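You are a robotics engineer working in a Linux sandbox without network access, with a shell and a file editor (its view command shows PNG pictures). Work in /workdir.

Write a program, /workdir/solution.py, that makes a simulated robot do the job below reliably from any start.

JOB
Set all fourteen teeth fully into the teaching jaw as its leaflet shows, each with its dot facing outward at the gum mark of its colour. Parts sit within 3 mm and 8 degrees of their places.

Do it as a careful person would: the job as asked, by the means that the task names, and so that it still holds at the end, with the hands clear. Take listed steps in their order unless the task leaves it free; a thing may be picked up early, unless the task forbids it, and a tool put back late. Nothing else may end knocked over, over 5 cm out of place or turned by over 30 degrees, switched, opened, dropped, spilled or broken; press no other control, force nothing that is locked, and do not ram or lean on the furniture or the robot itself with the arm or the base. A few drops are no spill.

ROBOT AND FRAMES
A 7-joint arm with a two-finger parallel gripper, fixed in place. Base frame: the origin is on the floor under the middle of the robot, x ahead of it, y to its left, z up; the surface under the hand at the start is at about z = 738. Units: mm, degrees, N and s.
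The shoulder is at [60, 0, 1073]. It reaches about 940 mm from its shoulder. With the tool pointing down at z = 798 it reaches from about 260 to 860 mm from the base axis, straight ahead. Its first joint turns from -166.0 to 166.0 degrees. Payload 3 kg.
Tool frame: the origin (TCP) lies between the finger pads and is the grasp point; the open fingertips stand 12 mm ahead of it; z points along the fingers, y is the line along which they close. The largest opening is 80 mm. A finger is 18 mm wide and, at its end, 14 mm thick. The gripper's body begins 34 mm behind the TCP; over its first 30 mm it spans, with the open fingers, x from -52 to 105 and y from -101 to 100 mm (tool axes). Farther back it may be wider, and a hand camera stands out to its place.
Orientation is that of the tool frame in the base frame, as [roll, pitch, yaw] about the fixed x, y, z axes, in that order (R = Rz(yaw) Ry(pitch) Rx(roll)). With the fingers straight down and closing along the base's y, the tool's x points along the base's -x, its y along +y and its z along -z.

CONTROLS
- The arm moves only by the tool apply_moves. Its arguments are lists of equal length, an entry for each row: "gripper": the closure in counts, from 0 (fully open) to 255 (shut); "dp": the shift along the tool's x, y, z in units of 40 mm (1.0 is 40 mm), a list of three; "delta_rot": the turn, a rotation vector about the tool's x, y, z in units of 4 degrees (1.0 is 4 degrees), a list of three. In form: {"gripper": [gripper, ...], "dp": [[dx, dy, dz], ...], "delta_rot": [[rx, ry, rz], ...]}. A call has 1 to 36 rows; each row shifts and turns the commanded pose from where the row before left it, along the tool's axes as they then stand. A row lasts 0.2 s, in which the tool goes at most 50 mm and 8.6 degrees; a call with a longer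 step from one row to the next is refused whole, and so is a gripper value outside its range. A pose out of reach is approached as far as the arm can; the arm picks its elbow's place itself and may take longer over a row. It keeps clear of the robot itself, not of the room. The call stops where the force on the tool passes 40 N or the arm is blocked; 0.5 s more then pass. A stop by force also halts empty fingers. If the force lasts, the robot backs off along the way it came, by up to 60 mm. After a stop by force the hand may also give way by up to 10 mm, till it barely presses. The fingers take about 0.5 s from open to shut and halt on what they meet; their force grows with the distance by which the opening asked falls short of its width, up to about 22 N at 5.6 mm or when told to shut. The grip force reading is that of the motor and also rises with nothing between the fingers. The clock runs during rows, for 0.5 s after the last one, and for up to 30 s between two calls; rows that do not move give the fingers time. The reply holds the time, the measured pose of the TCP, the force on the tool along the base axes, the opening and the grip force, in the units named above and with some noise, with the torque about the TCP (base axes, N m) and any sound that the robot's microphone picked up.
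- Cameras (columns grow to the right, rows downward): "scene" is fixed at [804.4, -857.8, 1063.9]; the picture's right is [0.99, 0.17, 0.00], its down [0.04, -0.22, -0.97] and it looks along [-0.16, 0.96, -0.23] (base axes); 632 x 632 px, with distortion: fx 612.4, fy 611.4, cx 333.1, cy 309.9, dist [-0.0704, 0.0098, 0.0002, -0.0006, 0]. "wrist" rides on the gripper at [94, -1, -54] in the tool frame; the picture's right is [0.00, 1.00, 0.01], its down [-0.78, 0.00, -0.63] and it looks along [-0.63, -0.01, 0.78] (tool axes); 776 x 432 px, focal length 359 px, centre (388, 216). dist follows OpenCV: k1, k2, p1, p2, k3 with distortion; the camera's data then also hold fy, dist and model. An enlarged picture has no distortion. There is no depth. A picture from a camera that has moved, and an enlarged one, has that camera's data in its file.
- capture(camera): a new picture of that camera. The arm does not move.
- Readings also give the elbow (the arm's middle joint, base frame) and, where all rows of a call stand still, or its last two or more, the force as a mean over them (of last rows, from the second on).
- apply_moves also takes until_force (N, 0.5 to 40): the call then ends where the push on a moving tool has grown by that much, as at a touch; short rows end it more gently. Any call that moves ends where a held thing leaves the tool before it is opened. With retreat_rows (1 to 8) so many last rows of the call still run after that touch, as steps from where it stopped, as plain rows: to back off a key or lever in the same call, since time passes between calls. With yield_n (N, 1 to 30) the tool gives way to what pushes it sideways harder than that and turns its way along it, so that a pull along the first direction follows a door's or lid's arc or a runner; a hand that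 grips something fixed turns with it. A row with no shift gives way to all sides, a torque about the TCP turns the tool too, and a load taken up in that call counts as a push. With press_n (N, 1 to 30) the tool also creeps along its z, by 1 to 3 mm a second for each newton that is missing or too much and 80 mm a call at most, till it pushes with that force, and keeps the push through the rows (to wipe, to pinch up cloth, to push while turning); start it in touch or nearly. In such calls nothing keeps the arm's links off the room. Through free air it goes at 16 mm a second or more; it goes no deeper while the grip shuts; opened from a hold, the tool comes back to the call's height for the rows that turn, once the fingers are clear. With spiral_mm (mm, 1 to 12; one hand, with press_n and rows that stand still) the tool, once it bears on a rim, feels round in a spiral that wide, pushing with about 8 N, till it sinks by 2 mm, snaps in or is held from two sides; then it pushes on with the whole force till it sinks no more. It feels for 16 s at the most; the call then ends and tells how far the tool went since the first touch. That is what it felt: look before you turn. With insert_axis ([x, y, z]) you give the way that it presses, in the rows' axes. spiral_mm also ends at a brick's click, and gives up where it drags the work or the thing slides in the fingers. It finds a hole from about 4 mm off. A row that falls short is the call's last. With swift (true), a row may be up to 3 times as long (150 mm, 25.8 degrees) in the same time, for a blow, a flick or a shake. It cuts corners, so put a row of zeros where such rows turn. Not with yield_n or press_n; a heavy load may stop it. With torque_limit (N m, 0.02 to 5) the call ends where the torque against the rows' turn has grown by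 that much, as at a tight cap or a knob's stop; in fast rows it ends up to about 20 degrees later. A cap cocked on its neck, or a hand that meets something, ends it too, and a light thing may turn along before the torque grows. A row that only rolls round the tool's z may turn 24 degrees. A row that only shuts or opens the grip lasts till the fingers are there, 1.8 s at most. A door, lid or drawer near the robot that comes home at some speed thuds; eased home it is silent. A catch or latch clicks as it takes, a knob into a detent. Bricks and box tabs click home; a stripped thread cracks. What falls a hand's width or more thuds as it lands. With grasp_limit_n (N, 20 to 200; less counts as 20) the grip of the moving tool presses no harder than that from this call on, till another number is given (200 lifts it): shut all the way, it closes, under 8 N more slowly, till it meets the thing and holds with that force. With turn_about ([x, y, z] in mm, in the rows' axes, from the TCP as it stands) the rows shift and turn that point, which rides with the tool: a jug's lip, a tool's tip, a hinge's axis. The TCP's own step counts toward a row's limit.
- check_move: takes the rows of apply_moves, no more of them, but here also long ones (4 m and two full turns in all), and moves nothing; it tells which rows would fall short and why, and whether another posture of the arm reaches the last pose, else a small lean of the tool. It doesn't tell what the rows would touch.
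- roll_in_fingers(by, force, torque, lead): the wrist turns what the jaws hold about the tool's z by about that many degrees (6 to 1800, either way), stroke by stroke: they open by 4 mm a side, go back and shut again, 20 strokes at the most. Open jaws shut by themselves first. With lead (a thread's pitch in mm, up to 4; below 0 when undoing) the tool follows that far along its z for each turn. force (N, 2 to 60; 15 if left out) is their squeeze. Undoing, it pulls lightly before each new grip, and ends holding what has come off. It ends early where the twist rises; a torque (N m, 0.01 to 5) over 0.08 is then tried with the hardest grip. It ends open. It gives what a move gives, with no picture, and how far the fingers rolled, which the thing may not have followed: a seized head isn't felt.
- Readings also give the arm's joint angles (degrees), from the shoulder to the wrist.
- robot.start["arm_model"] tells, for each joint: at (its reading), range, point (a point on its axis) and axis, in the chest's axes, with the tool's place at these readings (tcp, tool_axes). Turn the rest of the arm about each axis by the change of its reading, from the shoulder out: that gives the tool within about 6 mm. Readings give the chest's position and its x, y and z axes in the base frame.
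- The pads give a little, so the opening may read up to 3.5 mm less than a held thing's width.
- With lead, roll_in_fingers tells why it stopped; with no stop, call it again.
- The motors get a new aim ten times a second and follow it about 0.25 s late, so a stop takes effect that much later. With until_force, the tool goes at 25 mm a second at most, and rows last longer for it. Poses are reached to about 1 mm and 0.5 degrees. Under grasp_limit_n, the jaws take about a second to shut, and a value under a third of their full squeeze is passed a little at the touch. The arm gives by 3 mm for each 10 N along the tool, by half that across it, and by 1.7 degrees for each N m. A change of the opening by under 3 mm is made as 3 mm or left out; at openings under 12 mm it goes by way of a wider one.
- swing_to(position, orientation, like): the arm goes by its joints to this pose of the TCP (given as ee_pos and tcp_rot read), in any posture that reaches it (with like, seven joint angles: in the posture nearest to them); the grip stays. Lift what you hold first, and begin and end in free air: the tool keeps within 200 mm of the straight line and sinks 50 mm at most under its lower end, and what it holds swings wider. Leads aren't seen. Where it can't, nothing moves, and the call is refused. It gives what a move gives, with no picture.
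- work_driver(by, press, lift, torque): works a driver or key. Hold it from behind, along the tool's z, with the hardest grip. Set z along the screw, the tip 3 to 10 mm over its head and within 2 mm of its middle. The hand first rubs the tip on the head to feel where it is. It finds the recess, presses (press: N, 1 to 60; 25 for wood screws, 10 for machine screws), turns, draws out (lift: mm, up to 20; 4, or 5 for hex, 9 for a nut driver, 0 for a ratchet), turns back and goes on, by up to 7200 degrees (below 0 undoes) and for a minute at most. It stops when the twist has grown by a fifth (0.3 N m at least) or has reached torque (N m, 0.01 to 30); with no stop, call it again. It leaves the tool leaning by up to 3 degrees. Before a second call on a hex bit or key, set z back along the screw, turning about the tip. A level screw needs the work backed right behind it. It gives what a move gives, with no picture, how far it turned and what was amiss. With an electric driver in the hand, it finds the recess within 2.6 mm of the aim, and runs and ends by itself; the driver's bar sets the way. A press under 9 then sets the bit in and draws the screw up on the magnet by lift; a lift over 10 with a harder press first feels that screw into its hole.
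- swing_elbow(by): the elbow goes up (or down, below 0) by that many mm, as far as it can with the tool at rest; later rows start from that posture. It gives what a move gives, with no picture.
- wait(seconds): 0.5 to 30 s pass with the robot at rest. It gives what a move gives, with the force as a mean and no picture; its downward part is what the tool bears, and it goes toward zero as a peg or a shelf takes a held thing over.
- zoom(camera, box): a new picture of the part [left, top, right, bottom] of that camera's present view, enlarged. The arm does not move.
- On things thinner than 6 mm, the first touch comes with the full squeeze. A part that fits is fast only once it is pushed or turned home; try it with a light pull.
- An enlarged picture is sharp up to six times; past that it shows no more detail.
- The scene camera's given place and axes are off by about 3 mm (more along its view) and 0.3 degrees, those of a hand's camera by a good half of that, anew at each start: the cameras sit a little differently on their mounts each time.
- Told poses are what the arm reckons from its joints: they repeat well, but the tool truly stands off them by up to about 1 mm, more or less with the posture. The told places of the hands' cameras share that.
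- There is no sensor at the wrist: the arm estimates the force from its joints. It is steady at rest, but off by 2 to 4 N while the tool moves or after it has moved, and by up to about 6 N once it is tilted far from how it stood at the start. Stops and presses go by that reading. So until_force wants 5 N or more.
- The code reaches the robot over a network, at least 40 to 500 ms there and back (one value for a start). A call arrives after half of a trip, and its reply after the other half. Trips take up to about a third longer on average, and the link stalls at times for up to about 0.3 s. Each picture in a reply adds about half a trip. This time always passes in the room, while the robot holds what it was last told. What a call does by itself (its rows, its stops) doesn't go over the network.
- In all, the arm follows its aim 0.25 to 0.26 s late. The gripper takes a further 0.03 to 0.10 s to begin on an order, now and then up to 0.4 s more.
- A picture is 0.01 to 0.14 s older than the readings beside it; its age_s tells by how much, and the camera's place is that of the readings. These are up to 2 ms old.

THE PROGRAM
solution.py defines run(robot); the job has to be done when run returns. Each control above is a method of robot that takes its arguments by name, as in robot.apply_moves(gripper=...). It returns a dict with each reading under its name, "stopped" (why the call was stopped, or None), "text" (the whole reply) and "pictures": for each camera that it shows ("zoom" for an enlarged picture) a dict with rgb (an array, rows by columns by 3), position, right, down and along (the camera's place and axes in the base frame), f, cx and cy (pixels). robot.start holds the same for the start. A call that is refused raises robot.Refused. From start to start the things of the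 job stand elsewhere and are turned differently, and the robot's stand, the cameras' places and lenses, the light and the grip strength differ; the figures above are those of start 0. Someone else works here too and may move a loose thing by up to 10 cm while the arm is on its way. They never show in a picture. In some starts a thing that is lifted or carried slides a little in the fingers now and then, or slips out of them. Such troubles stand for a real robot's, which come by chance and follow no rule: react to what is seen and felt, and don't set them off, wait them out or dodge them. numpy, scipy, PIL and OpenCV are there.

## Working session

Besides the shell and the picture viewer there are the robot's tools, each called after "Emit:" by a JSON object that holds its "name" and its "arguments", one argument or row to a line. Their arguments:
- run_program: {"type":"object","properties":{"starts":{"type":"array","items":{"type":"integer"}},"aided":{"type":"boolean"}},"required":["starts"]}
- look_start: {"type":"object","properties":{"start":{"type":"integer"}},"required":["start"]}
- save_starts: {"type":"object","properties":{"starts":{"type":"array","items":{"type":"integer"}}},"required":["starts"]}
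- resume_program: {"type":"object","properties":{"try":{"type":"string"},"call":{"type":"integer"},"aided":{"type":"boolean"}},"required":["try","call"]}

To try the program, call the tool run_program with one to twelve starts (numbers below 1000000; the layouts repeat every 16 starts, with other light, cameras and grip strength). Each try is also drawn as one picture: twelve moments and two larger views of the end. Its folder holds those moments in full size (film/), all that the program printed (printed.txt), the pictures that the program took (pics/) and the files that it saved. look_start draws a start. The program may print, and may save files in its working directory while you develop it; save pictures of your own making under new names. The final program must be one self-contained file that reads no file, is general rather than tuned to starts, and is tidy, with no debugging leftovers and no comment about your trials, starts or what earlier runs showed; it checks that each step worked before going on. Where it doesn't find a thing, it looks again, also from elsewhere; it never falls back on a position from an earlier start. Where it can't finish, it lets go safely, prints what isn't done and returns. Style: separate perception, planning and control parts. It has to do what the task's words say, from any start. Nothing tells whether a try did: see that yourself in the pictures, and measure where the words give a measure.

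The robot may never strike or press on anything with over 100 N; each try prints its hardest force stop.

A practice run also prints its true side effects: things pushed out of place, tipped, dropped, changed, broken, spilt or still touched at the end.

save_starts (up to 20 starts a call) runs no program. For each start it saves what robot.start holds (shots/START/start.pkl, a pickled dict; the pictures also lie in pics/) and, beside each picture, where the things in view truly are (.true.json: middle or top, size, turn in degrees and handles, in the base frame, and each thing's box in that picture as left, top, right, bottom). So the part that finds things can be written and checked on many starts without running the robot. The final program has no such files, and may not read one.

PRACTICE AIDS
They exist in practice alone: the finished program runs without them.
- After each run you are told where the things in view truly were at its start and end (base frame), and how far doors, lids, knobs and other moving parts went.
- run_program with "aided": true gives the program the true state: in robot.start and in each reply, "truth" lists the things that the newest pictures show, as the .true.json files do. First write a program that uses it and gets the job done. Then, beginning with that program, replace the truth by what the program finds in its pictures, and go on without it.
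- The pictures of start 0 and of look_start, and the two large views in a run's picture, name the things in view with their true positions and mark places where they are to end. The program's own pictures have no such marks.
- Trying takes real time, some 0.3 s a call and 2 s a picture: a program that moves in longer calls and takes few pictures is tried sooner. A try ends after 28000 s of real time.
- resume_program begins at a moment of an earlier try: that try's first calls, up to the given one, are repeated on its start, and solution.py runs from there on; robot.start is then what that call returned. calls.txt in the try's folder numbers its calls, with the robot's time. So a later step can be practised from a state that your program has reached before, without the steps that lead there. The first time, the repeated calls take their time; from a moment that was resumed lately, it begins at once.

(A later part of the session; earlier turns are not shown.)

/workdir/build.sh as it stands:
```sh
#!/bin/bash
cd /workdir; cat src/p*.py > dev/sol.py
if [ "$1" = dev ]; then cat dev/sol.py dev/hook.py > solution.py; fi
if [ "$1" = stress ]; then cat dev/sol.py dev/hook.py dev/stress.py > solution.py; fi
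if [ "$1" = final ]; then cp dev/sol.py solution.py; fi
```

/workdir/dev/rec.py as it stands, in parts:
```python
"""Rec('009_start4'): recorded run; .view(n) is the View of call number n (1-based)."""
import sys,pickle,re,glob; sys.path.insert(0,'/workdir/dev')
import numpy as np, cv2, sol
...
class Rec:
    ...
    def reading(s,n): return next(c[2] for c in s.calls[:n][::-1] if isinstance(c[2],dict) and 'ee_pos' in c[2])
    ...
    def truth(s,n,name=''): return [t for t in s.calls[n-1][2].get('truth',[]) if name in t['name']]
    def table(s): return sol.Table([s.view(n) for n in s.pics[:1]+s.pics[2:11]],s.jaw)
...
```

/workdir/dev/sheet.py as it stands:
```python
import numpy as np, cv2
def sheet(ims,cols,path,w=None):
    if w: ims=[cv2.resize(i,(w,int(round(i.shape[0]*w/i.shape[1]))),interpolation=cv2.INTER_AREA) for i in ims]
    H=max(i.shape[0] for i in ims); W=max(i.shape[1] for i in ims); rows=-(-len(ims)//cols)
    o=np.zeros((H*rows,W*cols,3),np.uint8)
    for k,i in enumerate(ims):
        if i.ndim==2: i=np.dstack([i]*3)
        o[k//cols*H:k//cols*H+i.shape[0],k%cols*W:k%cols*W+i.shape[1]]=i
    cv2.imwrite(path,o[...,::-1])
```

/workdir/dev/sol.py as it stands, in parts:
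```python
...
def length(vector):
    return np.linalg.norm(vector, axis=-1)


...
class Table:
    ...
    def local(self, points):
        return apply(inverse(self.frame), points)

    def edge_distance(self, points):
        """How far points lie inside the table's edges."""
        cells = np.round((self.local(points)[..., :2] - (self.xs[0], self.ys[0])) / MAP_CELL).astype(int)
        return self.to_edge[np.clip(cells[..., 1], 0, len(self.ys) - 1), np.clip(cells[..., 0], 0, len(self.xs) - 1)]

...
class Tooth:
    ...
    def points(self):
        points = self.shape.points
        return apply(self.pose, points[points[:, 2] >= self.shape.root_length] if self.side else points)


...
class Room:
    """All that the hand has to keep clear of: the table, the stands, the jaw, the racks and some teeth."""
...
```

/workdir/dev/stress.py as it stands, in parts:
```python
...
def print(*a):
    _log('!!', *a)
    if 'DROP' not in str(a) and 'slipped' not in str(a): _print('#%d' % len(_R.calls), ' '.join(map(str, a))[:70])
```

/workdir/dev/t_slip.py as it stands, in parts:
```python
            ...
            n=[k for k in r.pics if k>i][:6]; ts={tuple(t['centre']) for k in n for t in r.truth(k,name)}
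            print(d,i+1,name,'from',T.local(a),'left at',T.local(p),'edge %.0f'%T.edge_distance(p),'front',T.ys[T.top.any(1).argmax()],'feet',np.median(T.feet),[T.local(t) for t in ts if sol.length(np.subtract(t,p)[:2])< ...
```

Emit:
{"name": "run_program", "arguments": {
  "starts": [6004,6012,6013,6014,6015,6016,6017,6018,6019,6020,6021,6022],
  "aided": true
}}

```text
start 6004: the program ran to its end; ended at 766 s after 476 calls; force stops 0; side effects: none; picture: runs/025_start6004/film.png
truly, at the start (base frame, mm): teaching jaw middle [526.0, 317.0, 765.0], turned -32.0 degrees; small incisor tooth middle [199.0, 590.0, 773.0], turned 179.0 degrees; small incisor tooth middle [235.0, 555.0, 779.0], turned 165.0 degrees; large incisor tooth middle [224.0, 515.0, 779.0], turned 78.0 degrees; large incisor tooth middle [662.0, 109.0, 779.0], turned -93.0 degrees; canine tooth middle [631.0, 133.0, 781.0], turned 79.0 degrees; canine tooth middle [438.0, 499.0, 781.0], turned -39.0 degrees; small premolar tooth middle [592.0, 105.0, 772.0], turned 6.0 degrees; small premolar tooth middle [240.0, 423.0, 772.0], turned -121.0 degrees; large premolar tooth middle [325.0, 361.0, 771.0], turned 0.0 degrees; large premolar tooth middle [713.0, 254.0, 771.0], turned 3.0 degrees; large molar tooth middle [172.0, 526.0, 770.0], turned -164.0 degrees; large molar tooth middle [687.0, -2.0, 770.0], turned 27.0 degrees; small molar tooth middle [399.0, 521.0, 776.0], turned -140.0 degrees; small molar tooth middle [761.0, 14.0, 776.0], turned -165.0 degrees; tooth rack middle [329.0, 506.0, 757.0], turned 143.0 degrees
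truly, at the end (base frame, mm): teaching jaw middle [526.0, 317.0, 765.0], turned -32.0 degrees; small incisor tooth middle [480.0, 261.0, 792.0], turned -44.0 degrees; small incisor tooth middle [496.0, 251.0, 792.0], turned -20.0 degrees; large incisor tooth middle [469.0, 278.0, 792.0], turned -66.0 degrees; large incisor tooth middle [515.0, 248.0, 792.0], turned 3.0 degrees; canine tooth middle [538.0, 253.0, 794.0], turned 18.0 degrees; canine tooth middle [463.0, 299.0, 794.0], turned -84.0 degrees; small premolar tooth middle [559.0, 263.0, 791.0], turned 29.0 degrees; small premolar tooth middle [462.0, 323.0, 791.0], turned -92.0 degrees; large premolar tooth middle [465.0, 348.0, 790.0], turned -101.0 degrees; large premolar tooth middle [580.0, 276.0, 790.0], turned 37.0 degrees; large molar tooth middle [474.0, 379.0, 789.0], turned -108.0 degrees; large molar tooth middle [604.0, 297.0, 789.0], turned 45.0 degrees; small molar tooth middle [487.0, 412.0, 788.0], turned -115.0 degrees; small molar tooth middle [628.0, 323.0, 788.0], turned 51.0 degrees; tooth rack middle [329.0, 506.0, 757.0], turned 143.0 degrees
#476 All fourteen teeth are home.
calls 476 pics 118 real 743 robot 599

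start 6012: the program ran to its end; ended at 952 s after 564 calls; force stops 0; side effects: none; picture: runs/025_start6012/film.png
truly, at the start (base frame, mm): teaching jaw middle [444.0, 302.0, 748.0], turned -46.0 degrees; small incisor tooth middle [155.0, 407.0, 756.0], turned 67.0 degrees; small incisor tooth middle [802.0, 63.0, 756.0], turned -80.0 degrees; large incisor tooth middle [723.0, 261.0, 756.0], turned 167.0 degrees; large incisor tooth middle [382.0, 518.0, 756.0], turned -138.0 degrees; canine tooth middle [61.0, 476.0, 758.0], turned 108.0 degrees; canine tooth middle [679.0, -32.0, 758.0], turned 77.0 degrees; small premolar tooth middle [619.0, -6.0, 755.0], turned 163.0 degrees; small premolar tooth middle [199.0, 372.0, 755.0], turned 115.0 degrees; large premolar tooth middle [256.0, 646.0, 754.0], turned -121.0 degrees; large premolar tooth middle [540.0, 78.0, 754.0], turned -72.0 degrees; large molar tooth middle [322.0, 603.0, 753.0], turned -35.0 degrees; large molar tooth middle [498.0, 129.0, 753.0], turned -16.0 degrees; small molar tooth middle [675.0, 327.0, 752.0], turned 60.0 degrees; small molar tooth middle [182.0, 601.0, 752.0], turned 137.0 degrees; tooth rack middle [660.0, 142.0, 740.0], turned -52.0 degrees
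truly, at the end (base frame, mm): teaching jaw middle [444.0, 302.0, 748.0], turned -46.0 degrees; small incisor tooth middle [387.0, 259.0, 774.0], turned -57.0 degrees; small incisor tooth middle [400.0, 245.0, 774.0], turned -34.0 degrees; large incisor tooth middle [418.0, 238.0, 775.0], turned -10.0 degrees; large incisor tooth middle [380.0, 278.0, 775.0], turned -80.0 degrees; canine tooth middle [380.0, 300.0, 777.0], turned -92.0 degrees; canine tooth middle [441.0, 237.0, 777.0], turned 4.0 degrees; small premolar tooth middle [385.0, 323.0, 774.0], turned -108.0 degrees; small premolar tooth middle [463.0, 241.0, 774.0], turned 16.0 degrees; large premolar tooth middle [394.0, 346.0, 773.0], turned -114.0 degrees; large premolar tooth middle [487.0, 250.0, 773.0], turned 23.0 degrees; large molar tooth middle [409.0, 373.0, 772.0], turned -122.0 degrees; large molar tooth middle [514.0, 264.0, 772.0], turned 30.0 degrees; small molar tooth middle [544.0, 284.0, 771.0], turned 37.0 degrees; small molar tooth middle [430.0, 402.0, 771.0], turned -130.0 degrees; tooth rack middle [268.0, 499.0, 740.0], turned 137.0 degrees
#196 No large incisor is in sight.
#564 All fourteen teeth are home.
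calls 564 pics 145 real 868 robot 704

start 6013: the program ran to its end; ended at 676 s after 430 calls; force stops 0; side effects: none; picture: runs/025_start6013/film.png
truly, at the start (base frame, mm): teaching jaw middle [549.0, 389.0, 754.0], turned -48.0 degrees; small incisor tooth middle [500.0, 564.0, 760.0], turned 18.0 degrees; small incisor tooth middle [583.0, 137.0, 760.0], turned -128.0 degrees; large incisor tooth middle [843.0, 86.0, 761.0], turned -57.0 degrees; large incisor tooth middle [197.0, 569.0, 761.0], turned -42.0 degrees; canine tooth middle [413.0, 501.0, 768.0], turned -43.0 degrees; canine tooth middle [863.0, 134.0, 763.0], turned -39.0 degrees; small premolar tooth middle [583.0, 190.0, 760.0], turned 129.0 degrees; small premolar tooth middle [464.0, 501.0, 760.0], turned -93.0 degrees; large premolar tooth middle [359.0, 570.0, 765.0], turned -61.0 degrees; large premolar tooth middle [756.0, 160.0, 765.0], turned 47.0 degrees; large molar tooth middle [330.0, 381.0, 758.0], turned 83.0 degrees; large molar tooth middle [645.0, 267.0, 758.0], turned 39.0 degrees; small molar tooth middle [773.0, 307.0, 758.0], turned -157.0 degrees; small molar tooth middle [294.0, 601.0, 763.0], turned -47.0 degrees
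truly, at the end (base frame, mm): teaching jaw middle [549.0, 389.0, 754.0], turned -48.0 degrees; small incisor tooth middle [495.0, 352.0, 778.0], turned -61.0 degrees; small incisor tooth middle [507.0, 340.0, 778.0], turned -36.0 degrees; large incisor tooth middle [523.0, 332.0, 778.0], turned -12.0 degrees; large incisor tooth middle [490.0, 369.0, 778.0], turned -81.0 degrees; canine tooth middle [490.0, 390.0, 780.0], turned -97.0 degrees; canine tooth middle [543.0, 331.0, 780.0], turned 1.0 degrees; small premolar tooth middle [565.0, 334.0, 777.0], turned 14.0 degrees; small premolar tooth middle [495.0, 410.0, 777.0], turned -109.0 degrees; large premolar tooth middle [504.0, 431.0, 776.0], turned -116.0 degrees; large premolar tooth middle [586.0, 341.0, 776.0], turned 21.0 degrees; large molar tooth middle [518.0, 455.0, 775.0], turned -124.0 degrees; large molar tooth middle [612.0, 353.0, 775.0], turned 29.0 degrees; small molar tooth middle [639.0, 370.0, 775.0], turned 36.0 degrees; small molar tooth middle [538.0, 481.0, 775.0], turned -131.0 degrees; tooth rack middle [732.0, 184.0, 746.0], turned -48.0 degrees
#430 All fourteen teeth are home.
calls 430 pics 113 real 642 robot 527

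start 6014: the program ran to its end; ended at 805 s after 491 calls; force stops 0; side effects: none; picture: runs/025_start6014/film.png
truly, at the start (base frame, mm): teaching jaw middle [511.0, 285.0, 752.0], turned -50.0 degrees; small incisor tooth middle [286.0, 390.0, 759.0], turned 121.0 degrees; small incisor tooth middle [657.0, -24.0, 759.0], turned 178.0 degrees; large incisor tooth middle [848.0, 75.0, 760.0], turned 106.0 degrees; large incisor tooth middle [346.0, 495.0, 766.0], turned -127.0 degrees; canine tooth middle [469.0, 476.0, 762.0], turned 72.0 degrees; canine tooth middle [585.0, 51.0, 762.0], turned -155.0 degrees; small premolar tooth middle [598.0, 124.0, 765.0], turned 94.0 degrees; small premolar tooth middle [184.0, 471.0, 759.0], turned 173.0 degrees; large premolar tooth middle [382.0, 507.0, 764.0], turned -84.0 degrees; large premolar tooth middle [713.0, 219.0, 758.0], turned 37.0 degrees; large molar tooth middle [340.0, 586.0, 763.0], turned -152.0 degrees; large molar tooth middle [729.0, -118.0, 757.0], turned -136.0 degrees; small molar tooth middle [808.0, -101.0, 756.0], turned 141.0 degrees; small molar tooth middle [211.0, 405.0, 756.0], turned 42.0 degrees; tooth rack middle [333.0, 487.0, 744.0], turned -60.0 degrees
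truly, at the end (base frame, mm): teaching jaw middle [511.0, 285.0, 752.0], turned -50.0 degrees; small incisor tooth middle [450.0, 247.0, 778.0], turned -63.0 degrees; small incisor tooth middle [462.0, 232.0, 778.0], turned -39.0 degrees; large incisor tooth middle [480.0, 223.0, 779.0], turned -16.0 degrees; large incisor tooth middle [445.0, 266.0, 779.0], turned -84.0 degrees; canine tooth middle [446.0, 288.0, 781.0], turned -103.0 degrees; canine tooth middle [502.0, 220.0, 781.0], turned 0.0 degrees; small premolar tooth middle [525.0, 223.0, 778.0], turned 11.0 degrees; small premolar tooth middle [453.0, 310.0, 778.0], turned -113.0 degrees; large premolar tooth middle [464.0, 333.0, 777.0], turned -120.0 degrees; large premolar tooth middle [550.0, 229.0, 777.0], turned 18.0 degrees; large molar tooth middle [481.0, 359.0, 776.0], turned -127.0 degrees; large molar tooth middle [578.0, 241.0, 776.0], turned 26.0 degrees; small molar tooth middle [610.0, 259.0, 775.0], turned 33.0 degrees; small molar tooth middle [504.0, 386.0, 775.0], turned -134.0 degrees; tooth rack middle [333.0, 487.0, 744.0], turned -60.0 degrees
#491 All fourteen teeth are home.
calls 491 pics 120 real 759 robot 637

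start 6015: the program ran to its end; ended at 900 s after 477 calls; force stops 0; side effects: none; picture: runs/025_start6015/film.png
truly, at the start (base frame, mm): teaching jaw middle [554.0, 229.0, 752.0], turned -44.0 degrees; small incisor tooth middle [433.0, 384.0, 765.0], turned -97.0 degrees; small incisor tooth middle [758.0, -169.0, 759.0], turned 179.0 degrees; large incisor tooth middle [857.0, 30.0, 760.0], turned 60.0 degrees; large incisor tooth middle [291.0, 298.0, 760.0], turned 112.0 degrees; canine tooth middle [395.0, 505.0, 762.0], turned 38.0 degrees; canine tooth middle [805.0, 98.0, 762.0], turned -7.0 degrees; small premolar tooth middle [721.0, 180.0, 758.0], turned -162.0 degrees; small premolar tooth middle [383.0, 175.0, 758.0], turned 9.0 degrees; large premolar tooth middle [466.0, 331.0, 753.0], turned 63.0 degrees; large premolar tooth middle [740.0, -119.0, 758.0], turned 82.0 degrees; large molar tooth middle [437.0, 462.0, 757.0], turned -24.0 degrees; large molar tooth middle [570.0, -7.0, 757.0], turned -102.0 degrees; small molar tooth middle [732.0, -28.0, 762.0], turned 110.0 degrees; small molar tooth middle [282.0, 437.0, 762.0], turned -6.0 degrees; tooth rack middle [349.0, 384.0, 744.0], turned -26.0 degrees
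truly, at the end (base frame, mm): teaching jaw middle [554.0, 229.0, 752.0], turned -44.0 degrees; small incisor tooth middle [499.0, 185.0, 778.0], turned -58.0 degrees; small incisor tooth middle [512.0, 172.0, 778.0], turned -31.0 degrees; large incisor tooth middle [531.0, 166.0, 778.0], turned -9.0 degrees; large incisor tooth middle [492.0, 203.0, 778.0], turned -79.0 degrees; canine tooth middle [491.0, 225.0, 780.0], turned -95.0 degrees; canine tooth middle [553.0, 165.0, 780.0], turned 7.0 degrees; small premolar tooth middle [575.0, 171.0, 777.0], turned 18.0 degrees; small premolar tooth middle [495.0, 247.0, 777.0], turned -106.0 degrees; large premolar tooth middle [503.0, 271.0, 776.0], turned -113.0 degrees; large premolar tooth middle [598.0, 179.0, 776.0], turned 25.0 degrees; large molar tooth middle [516.0, 298.0, 775.0], turned -119.0 degrees; large molar tooth middle [625.0, 194.0, 775.0], turned 32.0 degrees; small molar tooth middle [653.0, 215.0, 775.0], turned 40.0 degrees; small molar tooth middle [536.0, 327.0, 775.0], turned -127.0 degrees; tooth rack middle [716.0, 32.0, 744.0], turned -35.0 degrees
#477 All fourteen teeth are home.
calls 477 pics 119 real 795 robot 689

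start 6016: the program ran to its end; ended at 1038 s after 561 calls; force stops 0; side effects: none; picture: runs/025_start6016/film.png
truly, at the start (base frame, mm): teaching jaw middle [522.0, 150.0, 754.0], turned -134.0 degrees; small incisor tooth middle [289.0, 320.0, 745.0], turned -79.0 degrees; small incisor tooth middle [749.0, 81.0, 761.0], turned -168.0 degrees; large incisor tooth middle [861.0, -25.0, 761.0], turned -11.0 degrees; large incisor tooth middle [259.0, 347.0, 746.0], turned -18.0 degrees; canine tooth middle [391.0, 194.0, 763.0], turned 26.0 degrees; canine tooth middle [651.0, -149.0, 763.0], turned 73.0 degrees; small premolar tooth middle [647.0, 40.0, 760.0], turned -51.0 degrees; small premolar tooth middle [541.0, 323.0, 760.0], turned 29.0 degrees; large premolar tooth middle [296.0, 454.0, 759.0], turned 43.0 degrees; large premolar tooth middle [592.0, -37.0, 759.0], turned 49.0 degrees; large molar tooth middle [295.0, 289.0, 759.0], turned 156.0 degrees; large molar tooth middle [754.0, -275.0, 759.0], turned -87.0 degrees; small molar tooth middle [795.0, -212.0, 758.0], turned -96.0 degrees; small molar tooth middle [425.0, 448.0, 758.0], turned 105.0 degrees; tooth rack middle [403.0, 349.0, 747.0], turned -41.0 degrees
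truly, at the end (base frame, mm): teaching jaw middle [522.0, 150.0, 754.0], turned -134.0 degrees; small incisor tooth middle [470.0, 189.0, 778.0], turned -123.0 degrees; small incisor tooth middle [481.0, 201.0, 778.0], turned -146.0 degrees; large incisor tooth middle [498.0, 207.0, 778.0], turned -169.0 degrees; large incisor tooth middle [464.0, 171.0, 778.0], turned -99.0 degrees; canine tooth middle [463.0, 151.0, 780.0], turned -83.0 degrees; canine tooth middle [519.0, 208.0, 780.0], turned 176.0 degrees; small premolar tooth middle [468.0, 130.0, 777.0], turned -73.0 degrees; small premolar tooth middle [540.0, 204.0, 777.0], turned 164.0 degrees; large premolar tooth middle [560.0, 197.0, 777.0], turned 156.0 degrees; large premolar tooth middle [476.0, 110.0, 777.0], turned -65.0 degrees; large molar tooth middle [489.0, 85.0, 776.0], turned -58.0 degrees; large molar tooth middle [586.0, 184.0, 776.0], turned 149.0 degrees; small molar tooth middle [508.0, 59.0, 775.0], turned -50.0 degrees; small molar tooth middle [612.0, 165.0, 775.0], turned 142.0 degrees; tooth rack middle [403.0, 349.0, 747.0], turned -41.0 degrees
#561 All fourteen teeth are home.
calls 561 pics 133 real 908 robot 760

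start 6017: the program ran to its end; ended at 981 s after 486 calls; force stops 0; side effects: none; picture: runs/025_start6017/film.png
truly, at the start (base frame, mm): teaching jaw middle [550.0, 336.0, 754.0], turned -45.0 degrees; small incisor tooth middle [320.0, 380.0, 761.0], turned -20.0 degrees; small incisor tooth middle [877.0, 257.0, 761.0], turned 54.0 degrees; large incisor tooth middle [603.0, 146.0, 762.0], turned -175.0 degrees; large incisor tooth middle [288.0, 432.0, 762.0], turned 92.0 degrees; canine tooth middle [310.0, 546.0, 769.0], turned 100.0 degrees; canine tooth middle [783.0, 247.0, 769.0], turned 67.0 degrees; small premolar tooth middle [705.0, 118.0, 760.0], turned 107.0 degrees; small premolar tooth middle [825.0, 221.0, 766.0], turned -106.0 degrees; large premolar tooth middle [288.0, 687.0, 760.0], turned -108.0 degrees; large premolar tooth middle [427.0, 505.0, 766.0], turned 172.0 degrees; large molar tooth middle [252.0, 649.0, 759.0], turned 111.0 degrees; large molar tooth middle [797.0, 298.0, 759.0], turned 135.0 degrees; small molar tooth middle [699.0, 276.0, 764.0], turned 144.0 degrees; small molar tooth middle [164.0, 512.0, 758.0], turned -142.0 degrees; tooth rack middle [363.0, 537.0, 747.0], turned -23.0 degrees
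truly, at the end (base frame, mm): teaching jaw middle [550.0, 336.0, 754.0], turned -45.0 degrees; small incisor tooth middle [496.0, 296.0, 779.0], turned -58.0 degrees; small incisor tooth middle [509.0, 283.0, 779.0], turned -29.0 degrees; large incisor tooth middle [526.0, 276.0, 779.0], turned -13.0 degrees; large incisor tooth middle [490.0, 313.0, 779.0], turned -82.0 degrees; canine tooth middle [547.0, 276.0, 781.0], turned 4.0 degrees; canine tooth middle [489.0, 334.0, 781.0], turned -96.0 degrees; small premolar tooth middle [568.0, 279.0, 778.0], turned 16.0 degrees; small premolar tooth middle [494.0, 355.0, 778.0], turned -107.0 degrees; large premolar tooth middle [590.0, 288.0, 777.0], turned 23.0 degrees; large premolar tooth middle [502.0, 377.0, 777.0], turned -114.0 degrees; large molar tooth middle [616.0, 301.0, 777.0], turned 32.0 degrees; large molar tooth middle [516.0, 402.0, 777.0], turned -122.0 degrees; small molar tooth middle [643.0, 320.0, 776.0], turned 38.0 degrees; small molar tooth middle [536.0, 430.0, 776.0], turned -129.0 degrees; tooth rack middle [766.0, 200.0, 747.0], turned -33.0 degrees
#486 All fourteen teeth are home.
calls 486 pics 119 real 833 robot 714

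start 6018: the program ran to its end; ended at 1118 s after 594 calls; force stops 0; side effects: none; picture: runs/025_start6018/film.png
truly, at the start (base frame, mm): teaching jaw middle [293.0, 471.0, 763.0], turned -6.0 degrees; small incisor tooth middle [64.0, 644.0, 770.0], turned -13.0 degrees; small incisor tooth middle [703.0, 379.0, 770.0], turned 65.0 degrees; large incisor tooth middle [550.0, 587.0, 770.0], turned 136.0 degrees; large incisor tooth middle [-39.0, 452.0, 755.0], turned 7.0 degrees; canine tooth middle [34.0, 382.0, 772.0], turned 149.0 degrees; canine tooth middle [449.0, 451.0, 772.0], turned 164.0 degrees; small premolar tooth middle [545.0, 324.0, 769.0], turned 3.0 degrees; small premolar tooth middle [12.0, 642.0, 769.0], turned 45.0 degrees; large premolar tooth middle [27.0, 432.0, 768.0], turned -153.0 degrees; large premolar tooth middle [425.0, 363.0, 768.0], turned -62.0 degrees; large molar tooth middle [-103.0, 399.0, 767.0], turned -84.0 degrees; large molar tooth middle [601.0, 399.0, 767.0], turned 81.0 degrees; small molar tooth middle [451.0, 562.0, 767.0], turned -166.0 degrees; small molar tooth middle [83.0, 400.0, 767.0], turned 69.0 degrees; tooth rack middle [25.0, 535.0, 755.0], turned -7.0 degrees
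truly, at the end (base frame, mm): teaching jaw middle [293.0, 471.0, 763.0], turned -6.0 degrees; small incisor tooth middle [277.0, 405.0, 788.0], turned -18.0 degrees; small incisor tooth middle [295.0, 402.0, 788.0], turned 6.0 degrees; large incisor tooth middle [260.0, 414.0, 788.0], turned -42.0 degrees; large incisor tooth middle [313.0, 408.0, 788.0], turned 28.0 degrees; canine tooth middle [247.0, 430.0, 790.0], turned -54.0 degrees; canine tooth middle [330.0, 421.0, 790.0], turned 44.0 degrees; small premolar tooth middle [345.0, 439.0, 787.0], turned 55.0 degrees; small premolar tooth middle [236.0, 450.0, 787.0], turned -68.0 degrees; large premolar tooth middle [229.0, 473.0, 786.0], turned -75.0 degrees; large premolar tooth middle [357.0, 459.0, 786.0], turned 63.0 degrees; large molar tooth middle [223.0, 503.0, 786.0], turned -84.0 degrees; large molar tooth middle [369.0, 486.0, 786.0], turned 69.0 degrees; small molar tooth middle [379.0, 520.0, 785.0], turned 77.0 degrees; small molar tooth middle [221.0, 537.0, 785.0], turned -90.0 degrees; tooth rack middle [25.0, 535.0, 755.0], turned -7.0 degrees
#433 Setback: a large molar has slipped out of the fingers.
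#594 All fourteen teeth are home.
calls 594 pics 141 real 970 robot 817

start 6019: the program ran to its end; ended at 1646 s after 1097 calls; force stops 0; side effects: jaw small molar r on the floor; picture: runs/025_start6019/film.png
truly, at the start (base frame, mm): teaching jaw middle [474.0, 363.0, 751.0], turned -37.0 degrees; small incisor tooth middle [314.0, 648.0, 758.0], turned 28.0 degrees; small incisor tooth middle [323.0, 530.0, 765.0], turned -40.0 degrees; large incisor tooth middle [570.0, 232.0, 765.0], turned -7.0 degrees; large incisor tooth middle [702.0, 145.0, 765.0], turned -86.0 degrees; canine tooth middle [309.0, 452.0, 767.0], turned -64.0 degrees; canine tooth middle [689.0, 307.0, 761.0], turned 16.0 degrees; small premolar tooth middle [608.0, 58.0, 757.0], turned -56.0 degrees; small premolar tooth middle [281.0, 592.0, 764.0], turned 4.0 degrees; large premolar tooth middle [313.0, 399.0, 743.0], turned -107.0 degrees; large premolar tooth middle [822.0, 41.0, 757.0], turned -45.0 degrees; large molar tooth middle [231.0, 400.0, 756.0], turned 104.0 degrees; large molar tooth middle [826.0, 114.0, 756.0], turned 57.0 degrees; small molar tooth middle [703.0, 56.0, 761.0], turned -147.0 degrees; small molar tooth middle [122.0, 534.0, 755.0], turned -167.0 degrees; tooth rack middle [664.0, 163.0, 742.0], turned -50.0 degrees
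truly, at the end (base frame, mm): teaching jaw middle [474.0, 363.0, 751.0], turned -37.0 degrees; small incisor tooth middle [438.0, 298.0, 778.0], turned -23.0 degrees; small incisor tooth middle [422.0, 309.0, 778.0], turned -48.0 degrees; large incisor tooth middle [458.0, 293.0, 778.0], turned -2.0 degrees; large incisor tooth middle [412.0, 327.0, 778.0], turned -71.0 degrees; canine tooth middle [408.0, 350.0, 781.0], turned -88.0 degrees; canine tooth middle [481.0, 295.0, 781.0], turned 13.0 degrees; small premolar tooth middle [504.0, 303.0, 777.0], turned 24.0 degrees; small premolar tooth middle [410.0, 375.0, 777.0], turned -99.0 degrees; large premolar tooth middle [415.0, 400.0, 776.0], turned -106.0 degrees; large premolar tooth middle [527.0, 316.0, 776.0], turned 32.0 degrees; large molar tooth middle [553.0, 335.0, 775.0], turned 40.0 degrees; large molar tooth middle [426.0, 431.0, 775.0], turned -113.0 degrees; small molar tooth middle [580.0, 361.0, 775.0], turned 46.0 degrees; tooth rack middle [664.0, 163.0, 742.0], turned -50.0 degrees; tooth rack middle [264.0, 535.0, 742.0], turned -57.0 degrees
#476 Setback: a small molar has slipped out of the fingers.
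#523 No small molar is in sight.
#574 No small molar is in sight.
#629 Setback: a small molar is not where it was.
#648 No small molar is in sight.
#699 No small molar is in sight.
#747 No small molar is in sight.
#808 No small molar is in sight.
#871 Setback: a small molar is not where it was.
#886 No small molar is in sight.
#938 No small molar is in sight.
#986 No small molar is in sight.
#1034 No small molar is in sight.
#1097 Not done; not in the jaw: small molar.
calls 1097 pics 292 real 1377 robot 1161

start 6020: the program ran to its end; ended at 791 s after 463 calls; force stops 0; side effects: none; picture: runs/025_start6020/film.png
truly, at the start (base frame, mm): teaching jaw middle [526.0, 317.0, 765.0], turned -32.0 degrees; small incisor tooth middle [199.0, 590.0, 773.0], turned 179.0 degrees; small incisor tooth middle [235.0, 555.0, 779.0], turned 165.0 degrees; large incisor tooth middle [224.0, 514.0, 779.0], turned 78.0 degrees; large incisor tooth middle [662.0, 109.0, 779.0], turned -93.0 degrees; canine tooth middle [631.0, 133.0, 781.0], turned 79.0 degrees; canine tooth middle [438.0, 499.0, 781.0], turned -39.0 degrees; small premolar tooth middle [592.0, 105.0, 772.0], turned 6.0 degrees; small premolar tooth middle [240.0, 422.0, 772.0], turned -121.0 degrees; large premolar tooth middle [325.0, 361.0, 771.0], turned 0.0 degrees; large premolar tooth middle [713.0, 254.0, 771.0], turned 3.0 degrees; large molar tooth middle [172.0, 525.0, 770.0], turned -164.0 degrees; large molar tooth middle [687.0, -2.0, 770.0], turned 27.0 degrees; small molar tooth middle [399.0, 521.0, 776.0], turned -140.0 degrees; small molar tooth middle [761.0, 14.0, 776.0], turned -166.0 degrees; tooth rack middle [734.0, 109.0, 757.0], turned 134.0 degrees
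truly, at the end (base frame, mm): teaching jaw middle [526.0, 317.0, 765.0], turned -32.0 degrees; small incisor tooth middle [480.0, 261.0, 792.0], turned -44.0 degrees; small incisor tooth middle [496.0, 251.0, 792.0], turned -19.0 degrees; large incisor tooth middle [469.0, 278.0, 792.0], turned -66.0 degrees; large incisor tooth middle [516.0, 248.0, 792.0], turned 3.0 degrees; canine tooth middle [537.0, 253.0, 794.0], turned 17.0 degrees; canine tooth middle [463.0, 299.0, 794.0], turned -84.0 degrees; small premolar tooth middle [559.0, 262.0, 791.0], turned 29.0 degrees; small premolar tooth middle [463.0, 323.0, 791.0], turned -94.0 degrees; large premolar tooth middle [466.0, 348.0, 790.0], turned -100.0 degrees; large premolar tooth middle [580.0, 276.0, 790.0], turned 37.0 degrees; large molar tooth middle [474.0, 378.0, 789.0], turned -109.0 degrees; large molar tooth middle [604.0, 297.0, 789.0], turned 43.0 degrees; small molar tooth middle [487.0, 411.0, 788.0], turned -115.0 degrees; small molar tooth middle [628.0, 324.0, 788.0], turned 51.0 degrees; tooth rack middle [329.0, 506.0, 757.0], turned 143.0 degrees
#463 All fourteen teeth are home.
calls 463 pics 117 real 715 robot 593

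start 6021: the program ran to its end; ended at 830 s after 491 calls; force stops 0; side effects: none; picture: runs/025_start6021/film.png
truly, at the start (base frame, mm): teaching jaw middle [394.0, 523.0, 764.0], turned -48.0 degrees; small incisor tooth middle [96.0, 739.0, 776.0], turned -164.0 degrees; small incisor tooth middle [495.0, 226.0, 770.0], turned 122.0 degrees; large incisor tooth middle [711.0, 248.0, 771.0], turned -79.0 degrees; large incisor tooth middle [163.0, 756.0, 776.0], turned -132.0 degrees; canine tooth middle [325.0, 654.0, 773.0], turned -152.0 degrees; canine tooth middle [575.0, 452.0, 773.0], turned -7.0 degrees; small premolar tooth middle [469.0, 286.0, 769.0], turned -167.0 degrees; small premolar tooth middle [365.0, 698.0, 769.0], turned -13.0 degrees; large premolar tooth middle [113.0, 586.0, 769.0], turned 107.0 degrees; large premolar tooth middle [713.0, 321.0, 769.0], turned 90.0 degrees; large molar tooth middle [239.0, 832.0, 768.0], turned -132.0 degrees; large molar tooth middle [598.0, 402.0, 768.0], turned 29.0 degrees; small molar tooth middle [611.0, 140.0, 767.0], turned 136.0 degrees; small molar tooth middle [45.0, 730.0, 767.0], turned -6.0 degrees; tooth rack middle [556.0, 317.0, 756.0], turned 131.0 degrees
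truly, at the end (base frame, mm): teaching jaw middle [394.0, 523.0, 764.0], turned -48.0 degrees; small incisor tooth middle [340.0, 486.0, 787.0], turned -61.0 degrees; small incisor tooth middle [351.0, 473.0, 787.0], turned -36.0 degrees; large incisor tooth middle [368.0, 466.0, 788.0], turned -14.0 degrees; large incisor tooth middle [334.0, 503.0, 788.0], turned -80.0 degrees; canine tooth middle [335.0, 524.0, 790.0], turned -97.0 degrees; canine tooth middle [388.0, 464.0, 790.0], turned 3.0 degrees; small premolar tooth middle [409.0, 467.0, 787.0], turned 12.0 degrees; small premolar tooth middle [340.0, 544.0, 787.0], turned -111.0 degrees; large premolar tooth middle [349.0, 565.0, 786.0], turned -119.0 degrees; large premolar tooth middle [430.0, 474.0, 786.0], turned 20.0 degrees; large molar tooth middle [364.0, 589.0, 785.0], turned -126.0 degrees; large molar tooth middle [456.0, 486.0, 785.0], turned 28.0 degrees; small molar tooth middle [484.0, 503.0, 784.0], turned 35.0 degrees; small molar tooth middle [384.0, 615.0, 784.0], turned -132.0 degrees; tooth rack middle [556.0, 317.0, 756.0], turned 131.0 degrees
#491 All fourteen teeth are home.
calls 491 pics 122 real 828 robot 648

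start 6022: the program ran to its end; ended at 911 s after 520 calls; force stops 0; side effects: none; picture: runs/025_start6022/film.png
truly, at the start (base frame, mm): teaching jaw middle [584.0, 356.0, 749.0], turned -44.0 degrees; small incisor tooth middle [515.0, 573.0, 756.0], turned -52.0 degrees; small incisor tooth middle [595.0, 173.0, 756.0], turned -79.0 degrees; large incisor tooth middle [923.0, 65.0, 757.0], turned -59.0 degrees; large incisor tooth middle [453.0, 587.0, 757.0], turned -175.0 degrees; canine tooth middle [230.0, 589.0, 759.0], turned -165.0 degrees; canine tooth middle [580.0, 119.0, 759.0], turned -24.0 degrees; small premolar tooth middle [719.0, 256.0, 762.0], turned 97.0 degrees; small premolar tooth middle [430.0, 469.0, 762.0], turned -175.0 degrees; large premolar tooth middle [393.0, 532.0, 761.0], turned -12.0 degrees; large premolar tooth middle [769.0, 106.0, 761.0], turned -64.0 degrees; large molar tooth middle [364.0, 652.0, 760.0], turned -175.0 degrees; large molar tooth middle [791.0, -3.0, 754.0], turned -51.0 degrees; small molar tooth middle [651.0, 90.0, 753.0], turned 58.0 degrees; small molar tooth middle [402.0, 691.0, 753.0], turned 33.0 degrees
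truly, at the end (base frame, mm): teaching jaw middle [584.0, 356.0, 749.0], turned -44.0 degrees; small incisor tooth middle [527.0, 311.0, 775.0], turned -58.0 degrees; small incisor tooth middle [541.0, 298.0, 775.0], turned -32.0 degrees; large incisor tooth middle [560.0, 291.0, 776.0], turned -9.0 degrees; large incisor tooth middle [520.0, 330.0, 776.0], turned -79.0 degrees; canine tooth middle [519.0, 352.0, 778.0], turned -93.0 degrees; canine tooth middle [583.0, 291.0, 778.0], turned 6.0 degrees; small premolar tooth middle [606.0, 296.0, 775.0], turned 18.0 degrees; small premolar tooth middle [523.0, 376.0, 775.0], turned -106.0 degrees; large premolar tooth middle [532.0, 399.0, 774.0], turned -113.0 degrees; large premolar tooth middle [629.0, 305.0, 774.0], turned 25.0 degrees; large molar tooth middle [546.0, 427.0, 773.0], turned -120.0 degrees; large molar tooth middle [657.0, 321.0, 773.0], turned 33.0 degrees; small molar tooth middle [686.0, 342.0, 772.0], turned 39.0 degrees; small molar tooth middle [566.0, 458.0, 772.0], turned -127.0 degrees; tooth rack middle [386.0, 542.0, 741.0], turned -53.0 degrees
#520 All fourteen teeth are home.
calls 520 pics 133 real 833 robot 679
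```

```bash
cd /workdir && export OMP_NUM_THREADS=1; awk -F'[# ]' '$2>=455 && $2<=480' runs/025_start6019/log.txt | cut -c1-220 | tail -50
```

```text
#455 slide True err [0.3 0.0 -0.4] F [-0.8 -0.6 0.5]
#456 slide True err [0.1 0.2 2.1] F [-0.9 -1.2 4.0]
#459 fit_seated s1.20 c0.74 p+0.23 foot[0.0 -0.1 -0.2] mid[-0.0 0.1 -0.2] rot[-0.3 -0.2 0.2] [426.1 430.7 775.3] t0 y-114 ERR[0.1 -0.3 0.3] t0 y-1
#467 locate n2 s1.61 c0.91 p+0.37 lead 0.27 [121.7 534.0 755.5] t0 y-167 ERR[-0.3 -0.0 0.5] t0 y-0
#469 _plan small molar h28 phi90 pitch+0 w32.1 open+14 -> -1 tilt0 toolpitch+0
#471 still_there True [0.5 -0.2] s1.51 c0.87 p+0.44 [121.7 534.0 755.5] t0 y-167 ERR[-0.3 -0.0 0.5] t0 y-0
#473 slide True err [-0.2 0.1 0.2] F [-1.2 -1.6 0.7]
#476 apply_moves {} stopped: stopped in row 8: the held thing left the tool; the commanded pose is now the measured one [255.8 504.9 806.5] F [-0.5 -0.9 -0.6] gap 0.0 {'stopped in row 8': 'the held thing left the tool; t
#477 apply_moves {} stopped: None [255.8 504.4 806.8] F [-0.8 -0.7 -1.4] gap 6.0 {'heard': 'thud, thud, thud, thud'}
```

View /workdir/runs/025_start6019/film.png

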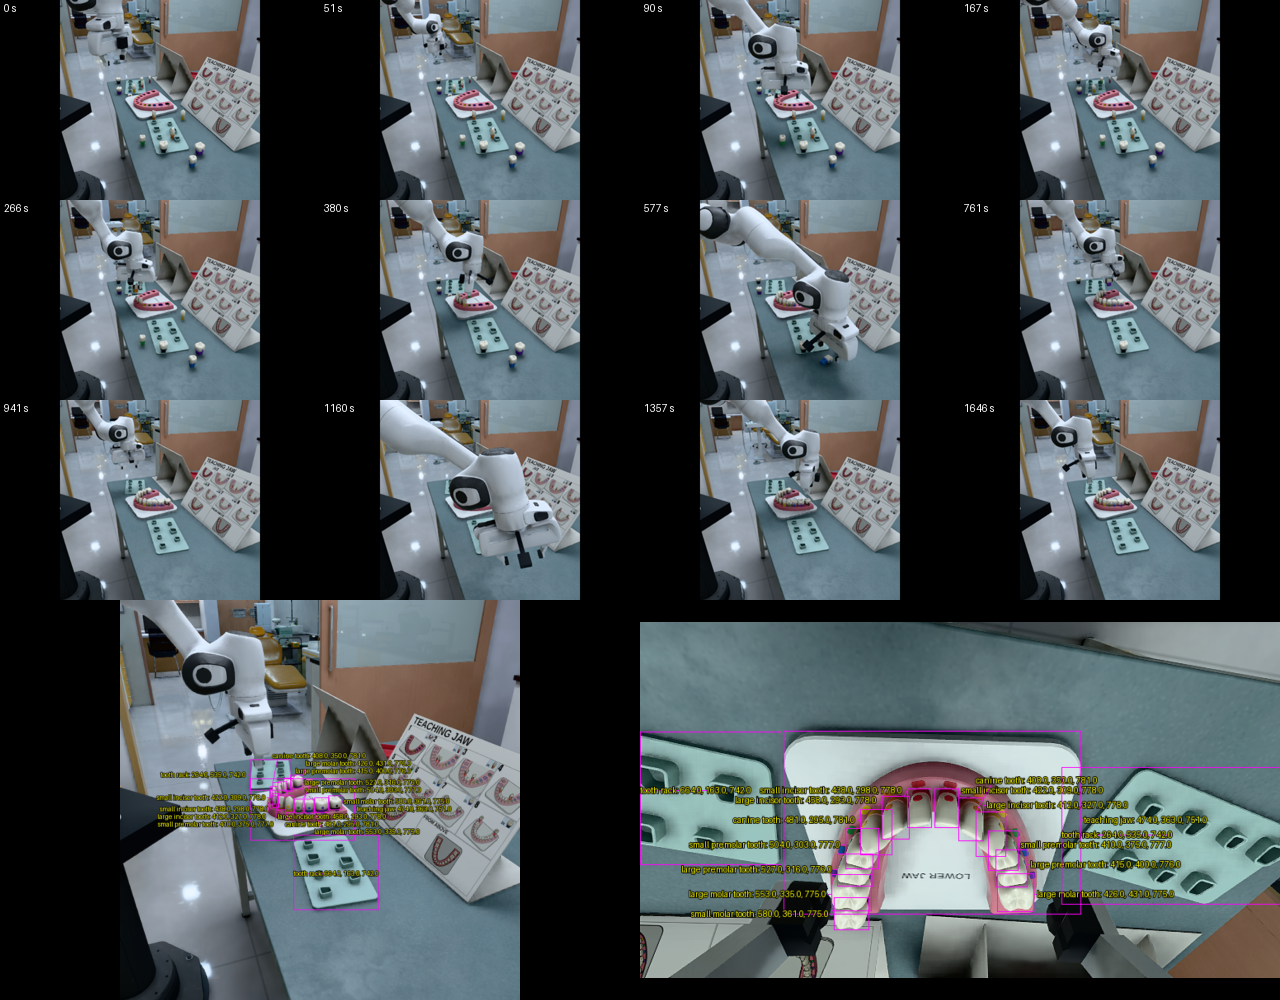

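```bash
cd /workdir && export OMP_NUM_THREADS=1; cat > dev/t_slips.py <<'E'
import sys; sys.path.insert(0,'/workdir/dev')
from rec import *; from sol import *
np.set_printoptions(precision=0)
for f in sorted(glob.glob('runs/*/log.txt')):
    log=open(f).read(); ns=[int(n) for n in re.findall(r'#(\d+) apply_moves .*held thing left',log)]
    if not ns or 'DROP' in log or int(f[5:8])<12: continue
    try: r=Rec(f.split('/')[1]); tb=r.table()
    except Exception as e: print(f,'skip'); continue
    room=Room(tb,r.jaw,[])
    for n in ns:
        name=re.findall(r'#\d+ _plan (\D+?) h\d',log[:log.index('#%d apply_moves'%n)])[-1]; p=np.array(r.reading(n)['ee_pos'])
        before=[t['centre'] for q in r.pics if q<n for t in r.truth(q,name)]
        after=[np.array(t['centre']) for q in [q for q in r.pics if q>n][:8] for t in r.truth(q,name) if t['name'].startswith(name) and length(np.array(before)-t['centre']).min()>3]
        under=room.points[length((room.points-p)[:,:2])<30,2].max(initial=tb.z)-tb.z
        print(f[5:-8],n,name,'at',tb.local(p),'edge %.0f'%tb.edge_distance(p),'under %.0f'%under,'moved',(tb.local(after[0])-tb.local(p))[:2] if after else None,'%.0f'%length((after[0]-p)[:2]) if after else '',flush=True)
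E
timeout 560 python dev/t_slips.py
```

```text
015_start1005 99 small incisor at [-30. -47.  89.] edge 148 under 31 moved [17. 56.] 59
015_start1007 295 large premolar at [157. -41.  75.] edge 164 under 18 moved [-25.  -2.] 25
015_start1007 511 small molar at [-295.  -21.   73.] edge 158 under 18 moved [ -5. -40.] 40
015_start1036 221 canine at [-124.  -64.   87.] edge 102 under 10 moved [-51. -14.] 53
015_start1049 192 large incisor at [ 144. -135.   70.] edge 70 under 0 moved [ 80. -18.] 82
015_start17 357 large molar at [180. 110.  86.] edge 262 under 6 moved [33. 21.] 39
015_start19 270 small premolar at [-298.   38.   70.] edge 144 under 20 moved [-95.  80.] 124
015_start19 471 large molar at [176.  36.  88.] edge 232 under 7 moved [40. 55.] 68
015_start19 555 large molar at [441. -62.  99.] edge 134 under 0 moved [ 53. -28.] 60
015_start19 591 large molar at [466. -66.  55.] edge 130 under 0 moved [ 25. -23.] 34
023_start5000 288 small premolar at [-95. -52.  87.] edge 96 under 32 moved [-38.  41.] 56
023_start5009 167 large incisor at [-31. -58. 104.] edge 94 under 32 moved [-36.  -4.] 36
023_start5009 250 canine at [207.  70.  95.] edge 222 under 18 moved [51. 78.] 93
023_start5009 396 small premolar at [258. -69.  75.] edge 84 under 0 moved [ 34. -12.] 36
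023_start5009 605 large molar at [141.  92.  91.] edge 244 under 10 moved [36. 37.] 52
025_start6018 433 large molar at [-251.  -52.   79.] edge 110 under 6 moved [64.  7.] 64
025_start6019 476 small molar at [-259.  -30.   73.] edge 154 under 20 moved [-199. -769.] 795
```

```bash
cd /workdir; ./build.sh final; sed -n 1,40p solution.py; grep -n '#\|"""' src/p[0-6]*.py | grep -v "# ====" | cut -d: -f3- | sed 's/^ *//' | cut -c1-125
```

```text
"""Sets the fourteen teeth into the teaching jaw, in the order of its leaflet.

Shapes      what the teeth, the jaw and the hand look like
Perception  finds the jaw, the leaflet stands, the racks and each tooth's pose in the pictures
Planning    reach, clearance, and the choice of grasps, regrasps and viewpoints
Control     moves the arm, picks, inserts, checks each step and recovers

Lengths are in mm, angles in degrees, poses are 4x4 matrices in the base frame.
"""
import heapq
import itertools
from collections import namedtuple
from functools import cached_property

import cv2
import numpy as np
from scipy import ndimage
from scipy.optimize import least_squares
from scipy.spatial import cKDTree
from scipy.spatial.transform import Rotation

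# =============================================================================================
# Geometry
# =============================================================================================

UP = np.array([0.0, 0.0, 1.0])


def make_pose(position=(0, 0, 0), axes=np.eye(3)):
    pose = np.eye(4)
    pose[:3, :3], pose[:3, 3] = axes, position
    return pose


def inverse(pose):
    return make_pose(-pose[:3, 3] @ pose[:3, :3], pose[:3, :3].T)


def apply(pose, points):
    return np.asarray(points, float) @ pose[:3, :3].T + pose[:3, 3]
"""Sets the fourteen teeth into the teaching jaw, in the order of its leaflet.
"""
# Geometry
"""The rotation matrix of a rotation vector in degrees."""
"""Poses that lead straight from a start to a goal, in steps no longer than given."""
"""The least rotation that takes direction a to direction b."""
# Shapes (at scale 1; the scale of the set is measured at each start)
# A tooth's frame: the origin is in the middle of the root's foot, z runs up to the crown and
# the dot faces -y. The jaw's frame lies in the top of the gum, with the incisors toward -y.
#   hues    the range of its paint's hue, also in the light that the pink gum throws back
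#   socket  x, y and turn of the socket on the +x side, and the distance of its gum mark
#   root    half widths on the outer and inner side, and half depth
#   rings   height, half width and half depth of the collar's foot and of the crown's sections
#   top     squareness of the sections, lean of the tip along y, and three cusp amplitudes
#   dot     height, radius and distance of its face from the axis
# In the order of the leaflet's steps. Black has no hue.
"""A tooth as four convex parts: root, collar, crown and dot."""
"""The parts in the order in which they cover each other for an eye in the tooth's frame."""
"""The rounded trapezoid of a root's section, grown by a margin."""
"""Both fingers as boxes (low, high) in the tool frame."""
"""A socket's mouth in the jaw's frame at scale 1, with the axes of its tooth; side is 1 or -1."""
"""The outer and inner edge points of the gum's top, from one end of the arch to the other."""
"""The pose of a tooth that is fully home."""
# Perception: pictures and colours
"""Bilinear samples of an image at a two-dimensional array of pixel places."""
"""The middles and areas of a mask's connected pieces."""
"""One picture with its camera, and maps of how much each pixel looks like each material."""
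"""Whether a point lies that many mm inside the picture, and not behind a finger."""
"""Black paint; where it mirrors the light it is a cool grey, which counts for less."""
# Perception: the jaw, and the hand camera's calibration
"""Places within the arm's reach at which a picture shows something pink, the largest first."""
"""Yields jaws that explain the largest patches of pink in a picture, each to a few mm."""
# The gum's flank shows as a second band, shifted toward the eye.
"""The gum marks that show within reach (mm) of where the jaw would have them."""
"""The turn, scale and shift in the plane that take source points to target points."""
"""The jaw as the gum marks of one picture place it, with those marks; (None, None) if too few agree."""
"""Finds the jaw anywhere in a picture, taking the gum's top to be at the given level."""
"""The jaw and the error of the camera's mount that fit all sightings, and the misfit in pixels."""
"""Channel gains that make the jaw's white plate grey. Where it glares, the fringes of its lettering serve."""
# Perception: the pose of one tooth
# How far a pose may be expected to differ from its guess: three shifts, three turns.
"""How far pixels lie inside a convex polygon (below 0 outside)."""
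"""Points (tooth frame) on the edges that the tooth shows, with the labels on both sides."""
"""For each outline point, the offset (pixels) to the likeliest edge within reach, and its weight."""
"""Moves a guess till its outlines, up to a height, lie on edges of the pictures; spread is along the given axes."""
"""A square of a picture around a point, with what each cell gains as paint or as ivory."""
"""What the tooth gains in this pose, and the most that it could (mm^2)."""
"""What the tooth gains for each shift of this pose (mm^2)."""
"""The likeliest poses of a tooth within reach of a point, and the likeliest that lie flat on the floor."""
"""Up to 1 where the picture shows the dot as the pose has it, down to -1 where it should and doesn't."""
"""For each point that shows of a tooth's outline, how well it lies on an edge of the picture (0 to 1)."""
"""How well a pose explains the pictures: by its areas, its edges and its dot."""
"""Above 0 for a real tooth. Card and shadow may have a tooth's colours, but not its edges."""
"""Refines a pose; a tooth that is nearly upright stands on its foot."""
"""Fits of a tooth near a point, one for each way round that it might be turned, best first."""
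"""By how much the best fit beats those that are turned another way."""
"""Where the paint of a tooth's kind shows next to ivory: places on the given level, and areas."""
# Perception: the table, the leaflet stands behind the work, and the racks
"""The mean of per-view images over the points of a grid; nearer views count more."""
"""For each view, three maps: bare table, cream card, and the brightness against the table's."""
"""The table's long edges are the direction along which its outline is sharpest."""
"""The work strip. Its frame lies under the jaw, with x along the table and y toward the stands."""
"""The cells that a rectangle covers, with a little to spare."""
"""For each x, the y at which the bare table gives way to the card of a stand."""
"""The table's top: the hull of the bare parts, continued under the stands."""
"""(share, pose) of the rack-sized rectangle that is lighter inside along the greatest share of its outline."""
"""Yields the racks that lie one way up. The cups show as dark spots; an overturned rack shows none."""
"""How far points lie inside the table's edges."""
"""How far points lie from the room that a stand fills, whichever way round it faces."""
# Perception: teeth among the other things
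"""A tooth and where it is believed to be. side is 1 or -1 once it sits in the jaw."""
"""The part of a picture that the fingers and some convex things cover; given a point, only things before it."""
"""A few of some views of a point: those worth most, near ones, at a slant, and from different sides."""
"""Fits of a tooth that other things may hide, best first. On the gum its root may have sunk into a socket."""
"""Where ivory shows over the gum that belongs to no seated tooth: places and areas."""
"""The fits of what looks like loose teeth of one kind in some pictures."""
"""Whether a tooth is within 3 mm of a pose, as far as a picture can tell."""
"""A round crown may turn in the fingers about its own axis, which only the root shows."""
"""The pose of a tooth in the fingers. The less the trust (0 to 1) in the guess, the sooner it counts as slid."""
"""The fit of a tooth in its socket, of which only the collar and the crown show."""
```

```bash
cd /workdir && export OMP_NUM_THREADS=1; python dev/unused.py; grep -n -i "truth\|pickle\|open(\|_log\|debug\|TODO" dev/sol.py; grep -n "print(" dev/sol.py
```

```text
2346 lines; >120: 0 max 120
2276:        print(f"Setback: {setback}.")
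2299:                    print(f"There is no way to take the {kind.name}." if tooth else f"No {kind.name} is in sight.")
2328:            print(f"Setback: {setback}.")
2345:    print(f"Not done; not in the jaw: {missing}." if missing else "All fourteen teeth are home.")
```

```bash
cd /workdir && cmp solution.py dev/sol.py && grep -c "hook\|calls.pkl" solution.py; rm -rf src_bak_026; cp -r src src_bak_026
```

```text
0
```

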